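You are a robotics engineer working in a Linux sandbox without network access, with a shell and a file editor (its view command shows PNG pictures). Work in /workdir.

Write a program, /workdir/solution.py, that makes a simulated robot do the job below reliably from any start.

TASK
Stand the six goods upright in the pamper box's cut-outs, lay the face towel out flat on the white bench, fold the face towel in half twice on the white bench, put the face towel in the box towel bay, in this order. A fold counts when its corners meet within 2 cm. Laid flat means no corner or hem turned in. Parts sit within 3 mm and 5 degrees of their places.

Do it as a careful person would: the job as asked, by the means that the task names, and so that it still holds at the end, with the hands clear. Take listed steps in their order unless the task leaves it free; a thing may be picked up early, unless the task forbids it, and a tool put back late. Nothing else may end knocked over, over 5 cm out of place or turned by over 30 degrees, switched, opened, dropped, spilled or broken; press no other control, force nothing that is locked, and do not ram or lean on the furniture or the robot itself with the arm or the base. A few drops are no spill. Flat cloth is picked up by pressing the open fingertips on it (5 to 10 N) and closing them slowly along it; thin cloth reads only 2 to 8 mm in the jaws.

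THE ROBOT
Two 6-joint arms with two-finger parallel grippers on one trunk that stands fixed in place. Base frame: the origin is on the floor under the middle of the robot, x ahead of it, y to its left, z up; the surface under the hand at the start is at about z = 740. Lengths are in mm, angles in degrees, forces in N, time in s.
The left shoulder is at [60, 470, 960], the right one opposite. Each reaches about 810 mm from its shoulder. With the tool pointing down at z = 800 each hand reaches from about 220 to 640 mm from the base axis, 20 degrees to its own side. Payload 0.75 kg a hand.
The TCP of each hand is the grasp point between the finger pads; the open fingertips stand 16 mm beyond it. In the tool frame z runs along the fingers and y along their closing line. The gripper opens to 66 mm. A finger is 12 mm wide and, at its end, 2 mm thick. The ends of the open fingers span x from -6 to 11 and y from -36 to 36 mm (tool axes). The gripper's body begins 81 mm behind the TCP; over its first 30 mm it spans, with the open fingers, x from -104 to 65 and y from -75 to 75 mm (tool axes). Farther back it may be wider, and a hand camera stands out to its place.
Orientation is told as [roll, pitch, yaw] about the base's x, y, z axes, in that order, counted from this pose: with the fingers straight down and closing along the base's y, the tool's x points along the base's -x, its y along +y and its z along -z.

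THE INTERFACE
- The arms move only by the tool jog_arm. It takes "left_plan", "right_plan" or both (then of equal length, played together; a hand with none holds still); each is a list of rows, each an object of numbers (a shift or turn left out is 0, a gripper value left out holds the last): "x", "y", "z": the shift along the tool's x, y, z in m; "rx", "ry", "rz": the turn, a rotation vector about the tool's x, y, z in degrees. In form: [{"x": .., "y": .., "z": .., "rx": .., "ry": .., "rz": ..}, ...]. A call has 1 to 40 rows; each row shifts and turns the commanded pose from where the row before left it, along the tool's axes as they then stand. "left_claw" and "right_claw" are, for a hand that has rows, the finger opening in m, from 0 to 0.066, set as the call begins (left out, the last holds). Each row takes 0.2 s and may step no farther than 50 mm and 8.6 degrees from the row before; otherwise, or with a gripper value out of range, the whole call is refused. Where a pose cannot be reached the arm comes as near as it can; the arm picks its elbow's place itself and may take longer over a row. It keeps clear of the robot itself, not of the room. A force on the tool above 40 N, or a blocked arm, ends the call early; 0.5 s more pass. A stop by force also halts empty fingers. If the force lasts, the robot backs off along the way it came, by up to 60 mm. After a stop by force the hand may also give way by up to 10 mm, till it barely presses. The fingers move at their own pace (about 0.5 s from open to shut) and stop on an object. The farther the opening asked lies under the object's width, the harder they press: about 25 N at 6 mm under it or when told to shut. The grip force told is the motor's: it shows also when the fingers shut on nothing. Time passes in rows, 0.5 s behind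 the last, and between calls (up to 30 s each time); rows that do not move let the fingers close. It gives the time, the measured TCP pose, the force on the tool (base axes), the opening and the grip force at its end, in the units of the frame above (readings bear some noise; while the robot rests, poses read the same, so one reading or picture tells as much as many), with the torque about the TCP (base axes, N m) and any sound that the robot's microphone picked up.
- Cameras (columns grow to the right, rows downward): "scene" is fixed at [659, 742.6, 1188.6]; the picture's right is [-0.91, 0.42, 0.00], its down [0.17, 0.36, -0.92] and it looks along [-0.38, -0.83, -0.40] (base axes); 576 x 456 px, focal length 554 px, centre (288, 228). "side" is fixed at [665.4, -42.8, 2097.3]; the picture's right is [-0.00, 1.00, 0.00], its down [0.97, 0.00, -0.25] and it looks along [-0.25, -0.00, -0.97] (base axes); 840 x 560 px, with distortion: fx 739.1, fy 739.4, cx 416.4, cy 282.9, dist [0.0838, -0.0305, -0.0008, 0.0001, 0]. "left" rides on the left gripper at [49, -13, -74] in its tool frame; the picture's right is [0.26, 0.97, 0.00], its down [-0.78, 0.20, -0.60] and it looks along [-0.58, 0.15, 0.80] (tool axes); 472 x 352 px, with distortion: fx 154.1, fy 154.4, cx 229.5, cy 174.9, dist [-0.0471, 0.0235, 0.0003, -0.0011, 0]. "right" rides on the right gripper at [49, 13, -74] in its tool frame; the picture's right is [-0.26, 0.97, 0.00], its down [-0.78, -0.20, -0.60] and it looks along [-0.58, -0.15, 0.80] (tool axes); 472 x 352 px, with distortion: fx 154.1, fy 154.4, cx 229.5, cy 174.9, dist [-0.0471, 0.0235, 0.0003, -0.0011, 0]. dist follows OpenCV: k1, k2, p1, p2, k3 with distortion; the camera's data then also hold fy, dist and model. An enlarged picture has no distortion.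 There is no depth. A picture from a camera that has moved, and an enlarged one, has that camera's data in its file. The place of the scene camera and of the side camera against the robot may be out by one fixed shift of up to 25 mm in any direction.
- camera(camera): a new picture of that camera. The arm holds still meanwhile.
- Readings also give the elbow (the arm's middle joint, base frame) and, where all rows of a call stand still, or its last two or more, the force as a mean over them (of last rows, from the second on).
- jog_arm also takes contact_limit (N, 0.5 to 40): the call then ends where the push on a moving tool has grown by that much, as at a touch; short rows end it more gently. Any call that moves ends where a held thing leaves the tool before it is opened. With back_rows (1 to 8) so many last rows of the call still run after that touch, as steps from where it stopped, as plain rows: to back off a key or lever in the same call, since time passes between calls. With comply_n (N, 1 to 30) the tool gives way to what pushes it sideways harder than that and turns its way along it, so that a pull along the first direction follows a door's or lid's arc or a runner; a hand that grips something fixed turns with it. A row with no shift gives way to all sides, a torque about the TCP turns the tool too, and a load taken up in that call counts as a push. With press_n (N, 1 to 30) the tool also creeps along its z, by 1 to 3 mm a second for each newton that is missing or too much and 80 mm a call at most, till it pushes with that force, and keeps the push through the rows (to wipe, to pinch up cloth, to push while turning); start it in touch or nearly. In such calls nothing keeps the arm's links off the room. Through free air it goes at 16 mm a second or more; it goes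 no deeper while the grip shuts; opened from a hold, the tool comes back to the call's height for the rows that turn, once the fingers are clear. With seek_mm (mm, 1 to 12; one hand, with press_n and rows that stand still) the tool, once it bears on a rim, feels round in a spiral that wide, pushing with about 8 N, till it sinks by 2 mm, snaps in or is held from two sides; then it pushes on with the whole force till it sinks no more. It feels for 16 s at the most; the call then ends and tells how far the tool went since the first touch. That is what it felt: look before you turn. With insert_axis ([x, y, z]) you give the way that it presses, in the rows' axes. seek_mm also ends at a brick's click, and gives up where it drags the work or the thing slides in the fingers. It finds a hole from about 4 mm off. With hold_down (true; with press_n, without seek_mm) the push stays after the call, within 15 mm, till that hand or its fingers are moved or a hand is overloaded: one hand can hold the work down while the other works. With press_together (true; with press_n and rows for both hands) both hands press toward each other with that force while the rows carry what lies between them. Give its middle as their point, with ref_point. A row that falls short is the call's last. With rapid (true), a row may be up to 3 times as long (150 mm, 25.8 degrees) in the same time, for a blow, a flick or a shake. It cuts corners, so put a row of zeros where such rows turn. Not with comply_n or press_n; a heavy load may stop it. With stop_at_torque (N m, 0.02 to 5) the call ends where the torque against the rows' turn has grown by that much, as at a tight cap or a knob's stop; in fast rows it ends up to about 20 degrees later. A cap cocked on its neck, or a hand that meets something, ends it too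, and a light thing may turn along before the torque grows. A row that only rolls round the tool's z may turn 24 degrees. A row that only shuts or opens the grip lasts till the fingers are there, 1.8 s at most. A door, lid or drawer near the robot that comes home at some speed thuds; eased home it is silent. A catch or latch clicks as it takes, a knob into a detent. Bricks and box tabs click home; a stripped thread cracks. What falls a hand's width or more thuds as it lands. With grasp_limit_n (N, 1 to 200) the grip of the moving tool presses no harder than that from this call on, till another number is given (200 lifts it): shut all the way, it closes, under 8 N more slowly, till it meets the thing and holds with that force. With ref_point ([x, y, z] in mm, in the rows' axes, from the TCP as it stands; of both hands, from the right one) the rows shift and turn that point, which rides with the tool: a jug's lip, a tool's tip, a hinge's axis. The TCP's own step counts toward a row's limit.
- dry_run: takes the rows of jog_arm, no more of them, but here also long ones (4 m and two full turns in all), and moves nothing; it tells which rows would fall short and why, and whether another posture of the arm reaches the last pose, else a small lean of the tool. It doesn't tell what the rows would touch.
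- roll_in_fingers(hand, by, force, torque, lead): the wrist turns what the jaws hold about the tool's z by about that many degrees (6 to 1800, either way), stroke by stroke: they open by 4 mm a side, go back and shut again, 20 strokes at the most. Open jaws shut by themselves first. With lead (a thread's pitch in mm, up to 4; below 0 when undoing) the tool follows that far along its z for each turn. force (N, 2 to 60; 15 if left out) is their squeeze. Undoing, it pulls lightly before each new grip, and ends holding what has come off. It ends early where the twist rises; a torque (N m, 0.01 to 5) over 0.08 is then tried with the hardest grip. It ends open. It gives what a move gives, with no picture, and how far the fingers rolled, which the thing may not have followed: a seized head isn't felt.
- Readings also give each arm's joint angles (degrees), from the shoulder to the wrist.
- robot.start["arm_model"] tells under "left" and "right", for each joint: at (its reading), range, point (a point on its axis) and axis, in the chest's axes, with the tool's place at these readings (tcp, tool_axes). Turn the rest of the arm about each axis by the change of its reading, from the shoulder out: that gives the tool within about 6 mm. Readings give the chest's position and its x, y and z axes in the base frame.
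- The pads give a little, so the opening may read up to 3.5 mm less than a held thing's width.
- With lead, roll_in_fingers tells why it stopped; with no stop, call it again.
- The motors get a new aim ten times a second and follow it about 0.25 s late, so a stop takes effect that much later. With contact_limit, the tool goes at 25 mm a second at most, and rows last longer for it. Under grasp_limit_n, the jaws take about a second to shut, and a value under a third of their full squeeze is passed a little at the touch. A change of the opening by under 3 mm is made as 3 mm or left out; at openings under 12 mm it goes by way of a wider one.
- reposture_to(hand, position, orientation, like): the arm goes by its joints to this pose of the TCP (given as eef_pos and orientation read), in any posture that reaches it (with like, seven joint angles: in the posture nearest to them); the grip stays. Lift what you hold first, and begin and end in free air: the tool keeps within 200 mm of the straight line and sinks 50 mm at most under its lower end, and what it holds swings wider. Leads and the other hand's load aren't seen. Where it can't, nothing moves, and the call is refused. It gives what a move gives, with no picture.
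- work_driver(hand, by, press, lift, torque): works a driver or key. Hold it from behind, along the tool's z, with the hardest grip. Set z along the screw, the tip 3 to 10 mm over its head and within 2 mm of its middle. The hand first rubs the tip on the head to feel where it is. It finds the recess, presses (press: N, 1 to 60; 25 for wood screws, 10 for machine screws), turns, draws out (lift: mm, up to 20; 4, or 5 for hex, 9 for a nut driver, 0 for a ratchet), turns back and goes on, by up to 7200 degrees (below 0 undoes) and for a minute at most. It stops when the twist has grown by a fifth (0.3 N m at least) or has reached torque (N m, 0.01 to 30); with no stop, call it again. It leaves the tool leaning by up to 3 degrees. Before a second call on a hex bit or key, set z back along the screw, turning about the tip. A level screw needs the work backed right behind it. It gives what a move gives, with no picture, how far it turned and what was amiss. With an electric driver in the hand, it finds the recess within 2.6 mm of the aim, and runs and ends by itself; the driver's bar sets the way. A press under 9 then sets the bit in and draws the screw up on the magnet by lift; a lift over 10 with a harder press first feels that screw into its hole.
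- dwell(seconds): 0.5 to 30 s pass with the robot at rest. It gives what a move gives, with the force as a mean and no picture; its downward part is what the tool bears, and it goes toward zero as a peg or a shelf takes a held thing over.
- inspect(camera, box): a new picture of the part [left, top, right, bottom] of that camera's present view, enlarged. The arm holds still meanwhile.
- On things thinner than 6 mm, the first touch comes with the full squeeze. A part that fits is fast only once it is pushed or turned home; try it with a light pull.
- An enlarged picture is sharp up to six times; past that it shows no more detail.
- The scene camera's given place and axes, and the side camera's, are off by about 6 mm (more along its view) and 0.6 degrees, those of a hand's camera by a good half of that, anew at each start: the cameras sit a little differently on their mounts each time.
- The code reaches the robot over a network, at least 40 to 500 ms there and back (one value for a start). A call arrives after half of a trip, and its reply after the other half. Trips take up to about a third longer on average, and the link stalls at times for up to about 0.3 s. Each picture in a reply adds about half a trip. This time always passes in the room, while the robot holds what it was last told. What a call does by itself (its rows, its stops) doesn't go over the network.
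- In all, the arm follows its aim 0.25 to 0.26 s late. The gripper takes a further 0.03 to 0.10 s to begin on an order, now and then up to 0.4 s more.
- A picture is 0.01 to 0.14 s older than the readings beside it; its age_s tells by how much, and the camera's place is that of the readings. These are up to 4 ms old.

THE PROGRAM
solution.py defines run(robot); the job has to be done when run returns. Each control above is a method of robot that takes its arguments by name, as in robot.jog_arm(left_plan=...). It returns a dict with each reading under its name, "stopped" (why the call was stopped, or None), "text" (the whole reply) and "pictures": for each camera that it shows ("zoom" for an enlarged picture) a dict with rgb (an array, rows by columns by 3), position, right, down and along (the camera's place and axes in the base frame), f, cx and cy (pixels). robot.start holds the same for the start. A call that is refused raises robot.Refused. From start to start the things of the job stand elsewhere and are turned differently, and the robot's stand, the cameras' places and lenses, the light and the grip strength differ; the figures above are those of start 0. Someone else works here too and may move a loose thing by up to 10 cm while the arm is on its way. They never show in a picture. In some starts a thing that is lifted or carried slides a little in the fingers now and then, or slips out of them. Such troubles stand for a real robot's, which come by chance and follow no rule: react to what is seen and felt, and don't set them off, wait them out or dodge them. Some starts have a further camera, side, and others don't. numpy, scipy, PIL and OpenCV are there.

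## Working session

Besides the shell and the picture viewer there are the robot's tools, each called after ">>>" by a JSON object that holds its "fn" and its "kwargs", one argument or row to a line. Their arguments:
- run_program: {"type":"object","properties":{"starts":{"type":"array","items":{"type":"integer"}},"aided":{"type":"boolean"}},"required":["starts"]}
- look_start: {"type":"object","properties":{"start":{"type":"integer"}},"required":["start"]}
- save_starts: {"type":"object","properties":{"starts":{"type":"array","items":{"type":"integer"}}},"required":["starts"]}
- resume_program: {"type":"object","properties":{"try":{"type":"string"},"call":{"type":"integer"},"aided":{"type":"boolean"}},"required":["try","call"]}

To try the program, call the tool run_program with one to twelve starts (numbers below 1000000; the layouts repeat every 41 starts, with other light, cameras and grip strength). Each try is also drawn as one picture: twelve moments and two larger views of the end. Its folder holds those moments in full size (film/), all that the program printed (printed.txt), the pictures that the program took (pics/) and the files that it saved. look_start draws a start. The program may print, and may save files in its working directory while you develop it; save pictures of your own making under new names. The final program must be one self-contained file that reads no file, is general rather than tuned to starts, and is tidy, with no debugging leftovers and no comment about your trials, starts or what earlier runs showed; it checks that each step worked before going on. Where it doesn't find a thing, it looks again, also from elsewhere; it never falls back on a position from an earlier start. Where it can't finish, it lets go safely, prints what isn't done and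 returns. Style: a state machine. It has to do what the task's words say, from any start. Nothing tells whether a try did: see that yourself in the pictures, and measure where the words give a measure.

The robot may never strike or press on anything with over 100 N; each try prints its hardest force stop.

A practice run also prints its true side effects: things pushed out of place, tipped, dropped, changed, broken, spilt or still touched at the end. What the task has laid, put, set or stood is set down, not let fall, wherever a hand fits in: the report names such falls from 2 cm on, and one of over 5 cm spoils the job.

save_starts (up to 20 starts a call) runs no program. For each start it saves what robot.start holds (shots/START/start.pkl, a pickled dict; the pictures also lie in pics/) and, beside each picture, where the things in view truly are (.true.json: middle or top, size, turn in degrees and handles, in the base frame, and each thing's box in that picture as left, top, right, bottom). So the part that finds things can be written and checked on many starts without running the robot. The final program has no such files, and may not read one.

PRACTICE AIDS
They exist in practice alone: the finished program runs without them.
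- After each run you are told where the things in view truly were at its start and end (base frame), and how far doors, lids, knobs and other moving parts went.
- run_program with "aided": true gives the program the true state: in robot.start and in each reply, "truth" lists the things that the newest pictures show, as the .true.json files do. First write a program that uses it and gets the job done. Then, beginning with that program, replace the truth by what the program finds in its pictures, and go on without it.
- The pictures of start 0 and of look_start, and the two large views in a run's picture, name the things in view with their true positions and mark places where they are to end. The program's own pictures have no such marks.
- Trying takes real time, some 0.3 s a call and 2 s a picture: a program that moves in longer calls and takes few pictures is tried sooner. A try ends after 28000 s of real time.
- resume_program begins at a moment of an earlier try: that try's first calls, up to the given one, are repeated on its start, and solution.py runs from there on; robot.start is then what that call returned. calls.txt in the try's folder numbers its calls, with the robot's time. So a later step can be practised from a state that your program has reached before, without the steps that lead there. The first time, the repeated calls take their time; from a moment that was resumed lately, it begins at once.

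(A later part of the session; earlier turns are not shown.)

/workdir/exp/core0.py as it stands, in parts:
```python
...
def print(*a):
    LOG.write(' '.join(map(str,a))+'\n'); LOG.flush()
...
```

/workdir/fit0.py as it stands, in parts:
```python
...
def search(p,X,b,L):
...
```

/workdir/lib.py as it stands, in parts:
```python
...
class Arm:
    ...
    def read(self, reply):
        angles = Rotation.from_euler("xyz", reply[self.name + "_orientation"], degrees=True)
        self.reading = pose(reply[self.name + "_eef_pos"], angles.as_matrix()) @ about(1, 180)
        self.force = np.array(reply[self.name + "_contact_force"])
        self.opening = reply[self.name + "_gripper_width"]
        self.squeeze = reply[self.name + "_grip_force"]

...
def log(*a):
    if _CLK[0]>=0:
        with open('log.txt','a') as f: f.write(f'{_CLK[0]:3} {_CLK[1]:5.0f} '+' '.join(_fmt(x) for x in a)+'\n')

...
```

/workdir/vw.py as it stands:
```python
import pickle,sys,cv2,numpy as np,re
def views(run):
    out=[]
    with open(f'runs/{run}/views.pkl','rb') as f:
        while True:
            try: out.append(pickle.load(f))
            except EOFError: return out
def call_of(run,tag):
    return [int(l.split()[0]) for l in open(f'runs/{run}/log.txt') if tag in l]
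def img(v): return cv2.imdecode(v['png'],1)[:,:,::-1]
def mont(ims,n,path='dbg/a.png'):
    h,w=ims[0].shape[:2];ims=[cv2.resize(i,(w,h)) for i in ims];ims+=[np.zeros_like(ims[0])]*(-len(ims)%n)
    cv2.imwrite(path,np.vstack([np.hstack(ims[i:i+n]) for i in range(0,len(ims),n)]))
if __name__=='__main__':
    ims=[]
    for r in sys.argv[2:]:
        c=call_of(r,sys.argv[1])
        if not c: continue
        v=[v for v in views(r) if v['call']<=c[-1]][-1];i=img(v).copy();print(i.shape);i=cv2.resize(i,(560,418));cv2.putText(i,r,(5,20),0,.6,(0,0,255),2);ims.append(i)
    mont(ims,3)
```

```bash
cd /workdir; cat > lay.py <<'E'
import sys,glob,re,numpy as np,ast
# per-layer offsets in towel axes (u = fold-2 ahead, v = outward along fold-1 normal), rel. to mean
def corners(l):
    m=re.search(r'T (\[\[.*\]\])',l);return np.array(ast.literal_eval(m[1].replace(' ',',')),float)
def parse(l):
    m=re.findall(r'(\d):\[(\S+) (\S+)\]',l);return {int(k):np.array([float(a),float(b)]) for k,a,b in m},[int(k) for k,_,_ in m]
R=np.array([[-1,1],[-1,-1]])/2**.5
for d in sorted(sum([glob.glob(f'runs/{a}*') for a in sys.argv[1:]],[])):
    L=open(d+'/log.txt').read().splitlines();b=None
    for l in L:
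        if 'before stow' in l and 'SPREAD' in l:
            b,order=parse(l);sp=re.search(r'SPREAD (\S+)',l)[1];pin=''
        if b and ' pinched ' in l: pin=re.search(r'\[\[(\S+)',l)[1]
        if b and ' route ' in l: rt=' '.join(l.split()[3:6:2])
        if b and 'verdict' in l:
            f=lambda c:' '.join('%3.0f,%3.0f'%tuple(c[k]-np.mean([c[j] for j in order[1:]],0)) for k in order)
            bb={k:np.array([-(v[0]+v[1]),-(v[0]-v[1])])/2**.5 for k,v in b.items()}
            if 'SPREAD' in l:
                a,_=parse(l);aa={k:np.array([v[0]+v[1],v[0]-v[1]])/2**.5 for k,v in a.items()}
                print(d[5:].replace('_start','s').ljust(6),f(bb),f'({sp}) ->',f(aa),'(%s)'%re.search(r'SPREAD (\S+)',l)[1],'open',pin,rt,l[l.rfind('z'):].replace(' ',''))
            else: print(d[5:],f(bb),'-> BAD',pin,l.split()[3])
            b=None
E
python3 lay.py 069; grep -h -E "STOPPED" runs/069*/log.txt | cut -c1-110; grep -B5 -A1 "== unfold" runs/069_start2[49]/log.txt runs/069_start30/log.txt| sed 's/| T .*//' | cut -c10-190; grep -h -B5 "no hold" runs/069*/log.txt | sed 's/| T .*//' | cut -c1-130
```

```text
069s0   -3,  9   5,  1   0,  1  -5, -2 (11.0) ->  -4,  8   1,  9   0, -4  -1, -5 (15.0) open 8.6 90 40.00 z[13.22.36.41.]
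069s13  -4,  9   1,  4   9, -1 -10, -3 (19.2) ->   6,-13  -2, -1  10, -5  -8,  6 (23.6) open 8.7 -90 40.00 z[10.13.23.34.]
069s17  -2, 10   5,  6   3,  1  -8, -7 (18.0) ->  -3, 19   6,  7   3, -3  -9, -4 (23.5) open 9.0 90 40.00 z[7.30.40.43.]
069s18  -4,  3   2, -3   7,  6  -9, -3 (18.7) -> -15, 11  -2, -6   7,  5  -5,  1 (23.2) open 9.0 90 40.00 z[20.25.28.41.]
069s21  -8,  3  -6, -2  11,  4  -5, -2 (19.1) ->  -4, -8   3, -8   4,  2  -7,  5 (16.1) open 8.0 -90 40.00 z[7.13.13.27.]
069s23  -2,  4   1,  0   8,  4  -9, -4 (19.0) ->  -5, -4   9, -2   3,  2 -12, -0 (21.6) open 8.6 -90 40.00 z[7.14.19.29.]
069s28   5,  3   4, -1 -10, -2   6,  3 (17.0) ->  11, -4   9, -2 -14,  3   5, -1 (25.6) open 9.4 -90 40.00 z[7.19.27.32.]
360   767 STOPPED stopped in row 3 (left hand): the force on the tool passed its limit at 40 N (the readings a
382   821 STOPPED stopped in row 3 (right hand): the force on the tool passed its limit at 40 N (the readings 
399   750 STOPPED stopped in row 3 (right hand): the force on the tool passed its limit at 40 N (the readings 
233   397 STOPPED stopped in row 1 (right hand): the force on the tool passed its limit at 40 N (the readings 
514  1055 STOPPED stopped in row 1 (right hand): the held thing left the tool; the commanded pose is now the m
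150   256 STOPPED stopped in row 5 (right hand): the held thing left the tool; the commanded pose is now the m
343   891 STOPPED stopped in row 21 (left hand): the held thing left the tool; the commanded pose is now the m
start24/log.txt-370   708 touch 6.90 [-9.4 9.9 8.1] 
start24/log.txt-371   714 dragged left 7 [2.04 0.67 9.04] [-11.6 11.4 3.4]  ERR(right,left) [0.0 9.0] [0.0 2.0]
start24/log.txt-372   715 == inspect_towel 
start24/log.txt-378   735 towel [446.82 20.06 740.0] 0.44 1.00 2
start24/log.txt-378   735 shape [171.9 233.09 148.31 324.98] [55.83 2.16 2.32 6.08] 0.89 [[242.18 0.11] [388.64 -89.88] [596.41 15.78] [531.08 148.93]] 
start24/log.txt:378   735 == unfold 
start24/log.txt-382   747 down ('right', '[-1.8 -2.23 -4.27]', '[-6.7 -6.7 3.3]')

start29/log.txt-451   911 dragged left 7 [3.29 0.52 9.47] [-8.8 8.9 6.2]  ERR(right,left) [4.0 2.0] [-1.0 -2.0]
start29/log.txt-452   913 == inspect_towel 
start29/log.txt-458   934 towel [440.2 13.6 740.0] 0.46 1.00 2
start29/log.txt-458   934 shape [136.76 262.64 151.0 311.04] [23.98 0.6 2.23 1.95] 0.94 [[258.19 23.41] [342.56 -84.22] [595.6 -13.85] [550.32 130.21]] 
start29/log.txt-458   934 creases 33.33
start29/log.txt:458   934 == unfold 
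start29/log.txt-462   947 down ('right', '[-1.32 0.79 -4.3]', '[1.1 1.3 2.9]')

start30/log.txt-506  1125 fold2 8 
start30/log.txt-506  1125 == inspect_towel 
start30/log.txt-514  1149 towel [502.76 30.78 740.0] 0.26 1.00 2
start30/log.txt-514  1149 shape [163.01 148.69 154.97 145.96] [3.59 3.87 11.01 2.76] 1.09 [[427.98 -49.67] [590.25 -34.15] [573.71 113.62] [419.73 96.06]] 
start30/log.txt-514  1149 creases 270.17
start30/log.txt:514  1149 == unfold 
start30/log.txt-517  1156 down ('left', '[-0.6 2.16 -7.09]', '[0.7 -0.8 4.4]')

start30/log.txt-523  1165 dragged left 7 [9.86 4.87 19.38] [-6.1 12.1 5.8]  ERR(right,left) [5.0 4.0] [-1.0 2.0]
start30/log.txt-524  1167 == inspect_towel 
start30/log.txt-532  1189 towel [427.88 -55.91 740.0] 0.26 1.00 2
start30/log.txt-532  1189 shape [161.01 146.04 154.02 144.1] [3.99 4.81 8.76 3.17] 1.06 [[354.99 -136.58] [515.0 -118.72] [497.09 26.22] [344.26 7.12]] 
start30/log.txt-532  1189 creases 240.00
start30/log.txt:532  1189 == unfold 
start30/log.txt-536  1201 down ('right', '[-2.25 -1.24 -4.63]', '[2.7 2.2 4.0]')
373   673 jaws [16.5 17.1] [-8.44 1.41 3.17] [-4.71 -2.98 2.39] 
374   674 jaws [3.8 2.3] [0.65 -3.54 4.54] [3.4 4.48 3.36] 
375   675 jaws [3.8 2.3] [0.75 -3.74 4.54] [3.5 4.58 3.46] 
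375   675 pinched [[3.8 25.8] [2.3 31.0]] 
375   675 bite [21.84 -26.25] [28.51 27.63]
376   678 TROUBLE the fingers have no hold of the towel
--
360   767 jaws [49.6 37.0] [-23.67 15.0 4.4] [-24.04 -16.95 3.37] 
361   769 jaws [17.2 16.9] [-5.16 0.48 6.26] [-2.81 -0.15 7.87] 
362   770 jaws [0.0 5.8] [1.52 -2.77 4.27] [2.69 5.07 7.26] 
363   772 jaws [0.0 5.8] [1.75 -2.98 4.37] [2.89 5.27 7.36] 
363   772 pinched [[0.0 12.2] [5.8 3.0]] 
363   772 TROUBLE the fingers have no hold of the towel
```

```bash
cd /workdir; cat > hv.py <<'E'
import sys
from vw import *
# hv.py cols RUN:call,call ... : hand views at or just before those calls
ims=[]
for a in sys.argv[2:]:
    r,cs=a.split(':');r=r.replace('s','_start');V=views(r)
    for c in cs.split(','):
        v=[v for v in V if v['call']<=int(c)][-1];i=img(v).copy();n=int(sys.argv[1]);w=1590//n;i=cv2.resize(i,(w,w*352//472),interpolation=cv2.INTER_AREA);cv2.putText(i,f"{a.split(':')[0]} {v['call']}",(5,20),0,.6,(0,0,255),2);ims.append(i)
mont(ims,int(sys.argv[1]))
E
python3 hv.py 4 069s24:375,378 069s29:455,458 069s31:43,45,47,49 069s23:56,58 069s21:47 069s18:140; grep -E "found|again" runs/069_start31/log.txt | head -12 | cut -c1-100;  grep -B3 -A1 "TROUBLE" runs/069_start2[13]/log.txt | grep -E "close|last|plan" | cut -c1-120; grep -E "held butter|upright . butter" runs/069_start18/log.txt runs/069_start29/log.txt | head -12 | cut -c10-120
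```

```text
 45    71 found salts tube [408.4 -259.1 740.0 yaw 0.0 lean 0.0] 0.60
 45    71 found bath oil bottle [307.9 -379.7 740.0 yaw 7.8 lean 0.0] 0.62
 45    71 found lip balm [303.2 -263.6 740.0 yaw 0.0 lean 0.0] 0.54
 49    83 again lip balm None 0.45
 49    83 found guest soap [514.7 -400.8 740.0 yaw 73.2 lean 0.0] 0.54
 53    95 again guest soap [516.1 -396.3 740.0 yaw 74.8 lean 0.0] 0.74
 53    95 found beeswax candle [531.2 -311.9 740.0 yaw 50.5 lean 0.0] 0.51
 57   108 again beeswax candle [531.5 -311.3 740.0 yaw -7.2 lean 0.0] 0.52
 57   108 found butter tin [298.4 -188.1 740.0 yaw 0.0 lean 0.0] 0.51
 63   132 again butter tin [295.6 -188.2 740.0 yaw 0.0 lean 0.0] 0.45
 71   144 found lip balm [303.2 -263.6 740.0 yaw 0.0 lean 0.0] 0.54
 75   157 again lip balm None 0.45
runs/069_start21/log.txt- 45    86 plan butter tin True 10.35 0 50.00
runs/069_start21/log.txt- 47    93 close butter tin [0.0 0.0 0.0 0.0 0.0 0.0] 0.00
runs/069_start23/log.txt- 54    87 plan butter tin True 20.19 40 50.00
runs/069_start23/log.txt- 56    94 close butter tin [-1.65 1.18 0.0 0.0 0.0 -8.0] 0.97
runs/069_start23/log.txt- 58    96 last [0.0 0.0 0.0 0.0 0.0 0.0] 0.00
start18/log.txt: 93   153 held butter tin [-0.38 0.13 -2.09 1.17 1.77 -0.0]
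start18/log.txt: 99   159 upright 0 butter tin [-1.12 -0.39 -10.15 0.24 0.65 -0.18]
start18/log.txt:103   166 held butter tin [-0.97 -0.11 -0.07 -0.4 1.47 0.0]
start18/log.txt:109   172 upright 1 butter tin [-0.53 0.19 -9.09 0.02 0.42 -0.2]
start18/log.txt:113   178 held butter tin [-1.65 -0.19 -0.44 0.32 2.34 -0.0]
start18/log.txt:119   185 upright 2 butter tin [0.57 0.08 -7.3 -0.37 -0.44 -0.04]
start18/log.txt:123   190 held butter tin [-1.47 0.13 0.2 0.09 2.83 -0.0]
start18/log.txt:129   197 upright 3 butter tin [0.99 0.17 -3.83 -0.44 -0.4 0.43]
start18/log.txt:133   203 held butter tin [-0.58 -0.46 -4.25 -2.02 -0.92 -0.0]
start18/log.txt:139   210 upright 4 butter tin [0.44 -0.43 -8.55 -0.24 -0.03 0.34]
start18/log.txt:143   216 held butter tin [-0.96 -0.06 0.36 -0.01 0.42 0.0]
start18/log.txt:149   222 upright 5 butter tin [0.19 -0.36 -8.24 -0.26 0.16 -0.18]
```

View /workdir/dbg/a.png

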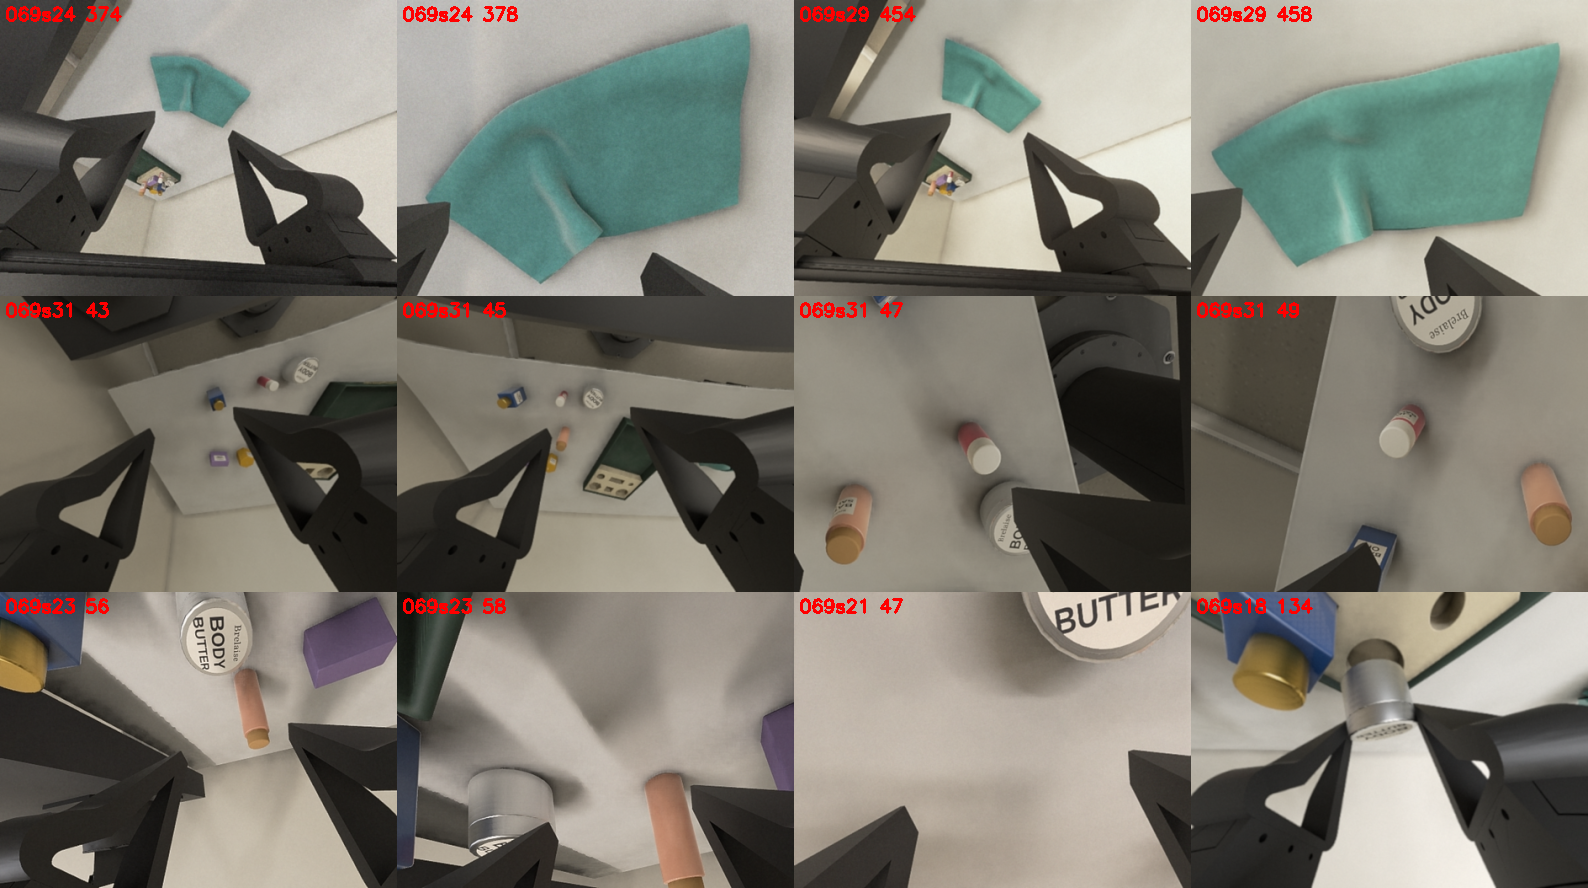

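```bash
cd /workdir; cat > spr.py <<'E'
import sys,glob,re,numpy as np,ast
def corners(l):
    m=re.search(r'T (\[\[.*\]\])',l);return np.array(ast.literal_eval(m[1].replace(' ',',')),float)
rows=[]
for d in sorted(sum([glob.glob(f'runs/{a}*') for a in sys.argv[1:]],[])):
    L=open(d+'/log.txt').read().splitlines();on=False;n=0
    for l in L:
        w=l.split()
        if w[2]=='tips' and '| T' in l: C=corners(l);tips=[list(map(float,t.split())) for t in re.findall(r'\[([^\[\]]*)\]',l[:l.index('|')])];op=re.search(r'open (\S+)',l)[1]
        if w[2]=='pair': P=np.array([list(map(float,t.split())) for t in re.findall(r'\[([^\[\]]*)\]',l)])
        if w[2]=='==' and w[3]=='spread': on=True;n+=1;pin='';half='';call=w[0]
        if on and w[2]=='pinched': pin=re.findall(r'\[(-?[\d.]+) ',l[:l.index('|')])
        if on and w[2]=='hang': half=w[3]
        if on and w[2] in('laid','TROUBLE'):
            on=False;D=np.linalg.norm(P[:,None,:2]-C[:,:2],axis=2);k=D.argmin(1)
            mer=[min(tips,key=lambda t:np.hypot(t[0]-p[0],t[1]-p[1]))[3] for p in P]
            res=re.search(r'open (\S+)',l)[1] if w[2]=='laid' else 'X '+' '.join(w[3:])[:30]
            kind='nocorner' if D.min(1).max()>15 else 'diag' if (k[0]-k[1])%2==0 else 'adj'
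            rows.append((kind,res,f"{d[5:].replace('_start','s')}@{call}#{n} from {op} k{k} d{D.min(1).round()} m{mer} sep {np.linalg.norm(P[0]-P[1]):.0f} jaw {' '.join(pin)} half {half}"))
for r in sorted(rows):
    if not(r[0]=='adj' and r[1][0]!='X' and float(r[1])>=.95): print(*r)
print('good adj',[r[2].split(' half ')[1] for r in rows if r[0]=='adj' and r[1][0]!='X' and float(r[1])>=.95])
E
python3 spr.py 050 051 069; grep -E "bottom butter" runs/069_start18/log.txt runs/069_start29/log.txt runs/051_start18/log.txt | cut -c10-120 | head -20; grep calib runs/069_start31/log.txt | cut -c1-220
```

```text
adj 0.39 069s0@229#1 from 0.27 k[3 2] d[2. 1.] m[0.82, 0.53] sep 220 jaw 4.3 5.9 half 132
adj 0.42 069s13@209#1 from 0.27 k[3 2] d[5. 5.] m[0.81, 0.73] sep 231 jaw 4.0 4.7 half 138
adj 0.55 069s30@209#1 from 0.24 k[3 2] d[6. 7.] m[0.85, 0.32] sep 222 jaw 5.8 9.9 half 132
adj 0.85 050s3@361#3 from 0.86 k[3 2] d[7. 6.] m[0.55, 0.78] sep 288 jaw 4.3 3.8 half 132
adj 0.87 050s3@255#1 from 0.26 k[3 2] d[5. 7.] m[0.62, 0.8] sep 225 jaw 3.8 6.0 half 138
adj 0.87 050s3@308#2 from 0.89 k[3 2] d[5. 5.] m[0.82, 0.76] sep 296 jaw 4.1 5.8 half 138
adj 0.89 050s6@208#1 from 0.27 k[3 2] d[4. 4.] m[0.78, 0.76] sep 229 jaw 3.9 6.2 half 132
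adj 0.94 050s6@362#3 from 1.0 k[3 2] d[4. 6.] m[0.48, 0.58] sep 292 jaw 3.9 3.9 half 138
adj X a pose is out of reach 051s16@285#1 from 0.25 k[3 2] d[5. 2.] m[0.79, 0.35] sep 223 jaw  half 
adj X stopped in row 1 (right hand): 069s24@499#4 from 0.95 k[2 3] d[4. 8.] m[0.76, 0.56] sep 298 jaw 4.1 4.4 half 150
adj X stopped in row 4 (right hand): 051s24@407#4 from 0.75 k[0 1] d[2. 7.] m[0.62, 0.58] sep 295 jaw 4.1 4.8 half 
adj X the fingers have no hold of th 050s9@330#3 from 0.7 k[3 2] d[3. 4.] m[0.79, 0.58] sep 297 jaw 1.4 3.8 half 
adj X the fingers have no hold of th 051s18@296#2 from 0.74 k[3 0] d[2. 2.] m[0.42, 0.75] sep 298 jaw 0.0 4.3 half 
diag 0.44 050s11@237#1 from 0.32 k[0 2] d[4. 3.] m[0.88, 0.85] sep 161 jaw 4.4 3.8 half 180
diag 0.49 069s29@534#3 from 0.38 k[0 2] d[1. 1.] m[0.75, 0.61] sep 239 jaw 6.9 6.0 half 144
nocorner 0.38 069s29@509#2 from 0.26 k[0 3] d[127. 116.] m[0.48, 0.21] sep 218 jaw 9.8 4.2 half 120
nocorner 0.43 069s33@248#1 from 0.29 k[0 1] d[ 5. 70.] m[0.82, 0.28] sep 232 jaw 4.2 8.3 half 180
nocorner 0.48 050s3@438#4 from 0.88 k[2 1] d[ 5. 35.] m[0.77, 0.41] sep 260 jaw 3.8 7.7 half 120
nocorner 0.48 050s4@256#2 from 0.62 k[0 1] d[10. 70.] m[0.85, 0.21] sep 324 jaw 3.8 4.9 half 174
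nocorner 0.58 050s4@206#1 from 0.24 k[3 1] d[ 8. 71.] m[0.8, 0.37] sep 219 jaw 3.9 5.0 half 120
nocorner 0.62 051s24@248#1 from 0.28 k[3 1] d[ 2. 72.] m[0.84, 0.27] sep 226 jaw 4.1 10.2 half 150
nocorner 0.63 050s9@241#1 from 0.28 k[3 1] d[ 3. 68.] m[0.85, 0.32] sep 206 jaw 4.1 9.4 half 138
nocorner 0.67 051s18@217#1 from 0.24 k[3 1] d[ 3. 74.] m[0.76, 0.25] sep 240 jaw 4.2 7.7 half 156
nocorner 0.69 069s13@262#2 from 0.42 k[3 1] d[ 9. 75.] m[0.67, 0.47] sep 323 jaw 4.0 7.4 half 162
nocorner 0.7 050s9@294#2 from 0.7 k[0 1] d[ 2. 82.] m[0.45, 0.23] sep 327 jaw 3.8 10.6 half 180
nocorner 0.73 051s24@354#3 from 0.4 k[3 2] d[86. 41.] m[0.37, 0.35] sep 283 jaw 7.5 9.2 half 144
nocorner 0.75 050s4@290#3 from 0.48 k[3 2] d[  9. 112.] m[0.57, 0.16] sep 302 jaw 4.3 3.4 half 162
nocorner 0.8 069s28@325#1 from 0.24 k[3 1] d[ 2. 90.] m[0.82, 0.26] sep 239 jaw 3.8 4.6 half 132
nocorner 0.8 069s33@404#3 from 0.22 k[3 1] d[56. 38.] m[0.22, 0.27] sep 147 jaw 5.1 8.7 half 126
nocorner 0.82 051s18@320#3 from 0.72 k[3 2] d[  5. 135.] m[0.42, 0.19] sep 325 jaw 2.2 8.4 half 168
nocorner 0.82 069s24@227#1 from 0.28 k[3 1] d[ 1. 71.] m[0.82, 0.24] sep 228 jaw 5.4 6.5 half 150
nocorner 0.82 069s24@408#3 from 0.38 k[1 0] d[ 9. 34.] m[0.75, 0.54] sep 222 jaw 3.7 7.1 half 120
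nocorner 0.92 069s29@366#1 from 0.29 k[0 3] d[49.  1.] m[0.3, 0.84] sep 223 jaw 6.1 3.9 half 132
nocorner 0.94 050s3@511#5 from 0.55 k[0 1] d[41.  3.] m[0.53, 0.62] sep 262 jaw 6.0 3.6 half 120
nocorner 0.97 051s27@272#1 from 0.28 k[3 2] d[55.  7.] m[0.34, 0.23] sep 213 jaw 4.3 4.2 half 120
nocorner 0.97 069s30@286#2 from 0.6 k[3 0] d[ 8. 34.] m[0.72, 0.42] sep 267 jaw 2.9 7.0 half 132
nocorner 0.98 050s11@272#2 from 0.44 k[0 1] d[ 3. 31.] m[0.54, 0.21] sep 288 jaw 4.6 4.0 half 138
nocorner 0.98 051s23@240#1 from 0.25 k[3 2] d[48.  4.] m[0.39, 0.8] sep 212 jaw 5.1 3.5 half 120
nocorner 0.99 051s16@307#2 from 0.25 k[3 2] d[44.  3.] m[0.75, 0.35] sep 197 jaw 6.6 4.3 half 120
nocorner X stopped in row 21 (left hand): 069s33@335#2 from 0.44 k[1 2] d[ 3. 82.] m[0.47, 0.21] sep 178 jaw 7.8 1.9 half 
nocorner X stopped in row 9 (right hand): 051s24@304#2 from 0.65 k[0 2] d[ 4. 76.] m[0.59, 0.25] sep 192 jaw 4.1 8.2 half 
good adj ['138', '144', '144', '138', '126', '138', '138', '132', '138', '138', '132', '132', '132', '144', '138', '138', '126', '132', '138', '144', '132', '138', '150', '144', '138']
start18/log.txt:100   161 bottom butter tin [1.54 -0.52 -11.96 -0.49 -0.24 0.51]
start18/log.txt:110   173 bottom butter tin [3.57 -0.16 -9.69 -0.52 -0.96 0.47]
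start18/log.txt:120   186 bottom butter tin [2.84 -0.34 -7.59 -0.54 -0.82 0.66]
start18/log.txt:130   198 bottom butter tin [6.08 0.11 -3.8 -0.52 -1.19 0.98]
start18/log.txt:140   211 bottom butter tin [3.45 -0.98 -9.33 -0.34 -0.73 0.6]
start18/log.txt:150   224 bottom butter tin [3.9 -0.95 -8.83 -0.28 -0.92 0.35]
start18/log.txt:173   262 bottom butter tin [-0.07 -1.25 -12.19 -0.08 -0.03 0.36]
start18/log.txt:183   275 bottom butter tin [0.37 -0.81 -12.57 -0.62 -0.63 0.64]
start18/log.txt:193   288 bottom butter tin [2.31 -0.91 -12.0 -0.64 -0.68 0.67]
start18/log.txt:203   300 bottom butter tin [1.78 -0.95 -11.94 -0.35 -0.45 0.67]
start18/log.txt:213   313 bottom butter tin [3.16 -1.04 -10.85 -0.61 -0.63 0.72]
start18/log.txt:223   325 bottom butter tin [6.28 -0.22 -8.15 -0.31 -1.11 0.57]
start18/log.txt:246   364 bottom butter tin [1.53 -1.15 -14.82 -0.46 -0.49 0.24]
start29/log.txt:118   228 bottom butter tin [1.98 0.33 -9.79 -0.49 -0.76 0.93]
start29/log.txt:128   243 bottom butter tin [1.27 0.53 -9.09 -0.46 -0.45 0.63]
start29/log.txt:138   258 bottom butter tin [1.38 0.56 -9.44 -0.67 -0.54 0.93]
start29/log.txt:148   272 bottom butter tin [3.59 -0.76 -9.52 -0.84 -0.69 0.9]
start29/log.txt:158   287 bottom butter tin [3.07 -0.37 -8.67 -0.76 -0.72 0.9]
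start29/log.txt:168   301 bottom butter tin [3.75 -0.6 -7.65 -0.82 -0.88 1.06]
start29/log.txt:191   346 bottom butter tin [0.64 0.28 -12.93 -0.31 -0.34 0.67]
  0     0 == calibrate 
 33    54 calib 12 [0.76 1.73 1.13 3.45 0.89 0.65 0.9 2.77 1.12 2.5 1.23 1.35] [-1.12 0.34 -0.35 1.75 -0.28 -1.74] [0.79 0.08 -0.06 -2.91 2.01 1.4]
```

```bash
cd /workdir; grep -h -A22 "== spread" runs/069_start0/log.txt | head -16 | cut -c1-230; grep -h "lying" runs/069*/log.txt runs/051*/log.txt | awk '{printf "%s ",$4}'; echo; python3 - <<'E'
import glob,cv2
from vw import *
ims=[]
for r in ('069_start0','069_start13','069_start30','069_start33'):
    V=views(r);c=call_of(r,'== spread')[0];v=[v for v in V if v['call']<=c][-2];ims.append(cv2.resize(img(v),(397,296)))
for r in ('069_start0','069_start13','069_start30','069_start33'):
    V=views(r);c=call_of(r,'laid')[0];v=[v for v in V if v['call']>c][1];ims.append(cv2.resize(img(v),(397,296)))
mont(ims,4)
E
```

```text
229   369 == spread 
234   387 down ('left', '[0.3 0.24 0.61]', '[-0.4 -0.6 8.0]') ('right', '[0.22 0.48 3.91]', '[-6.3 -10.0 10.4]')
234   387 jaws 
235   393 jaws [4.3 5.9] [1.23 -0.1 0.21] [2.47 2.1 2.65] 
235   393 pinched [[4.3 5.9] [5.9 11.2]] | T [[370 158 743] [350 18 742] [421 20 748] [249 170 744]] open 0.24 top 793.0
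238   402 hang 120 [-2.91 235.89 -1.44] [3.8 3.8] | T [[262 -27 852] [248 -98 954] [276 -115 1049] [267 150 1060]] open 0.25 top 1084.0
239   403 hang 126 [-2.82 241.15 -2.54] [4.3 4.1] | T [[259 -27 852] [246 -101 954] [273 -117 1049] [264 153 1058]] open 0.25 top 1083.0
240   404 hang 132 [-2.92 250.99 -0.54] [4.6 4.1] | T [[260 -26 853] [245 -107 953] [271 -122 1048] [254 151 1067]] open 0.24 top 1081.0
241   410 lying 1 [567.92 138.78 752.84] [568.81 -101.95 751.74]
244   414 laid | T [[377 3 744] [503 -108 746] [586 -138 749] [569 138 743]] open 0.39 top 785.0
244   414 == inspect_towel 
256   444 towel [505.86 -13.65 740.0] 0.36 1.00 4
256   444 == choose_tips 
256   444 tips [376.98 1.51 -7.56 0.83] [569.9 137.48 -131.3 0.51] [531.41 134.05 -38.51 0.45] [582.38 -139.2 127.26 0.31] [464.94 -93.86 -22.09 0.17] | T [[377 3 744] [503 -108 746] [586 -138 749] [569 138 743]] open 0.39 top 785
256   444 pair [569.9 137.48 740.0] [376.98 1.51 740.0] False
260   458 down ('left', '[-2.89 0.75 -6.31]', '[0.7 -1.3 3.6]')
1 -1 1 -1 1 1 1 1 1 -1 1 -1 -1 1 -1 -1 1 1 -1 1 1 -1 1 1 1 1 -1 -1 1 1 1 -1 -1 1 1 
```

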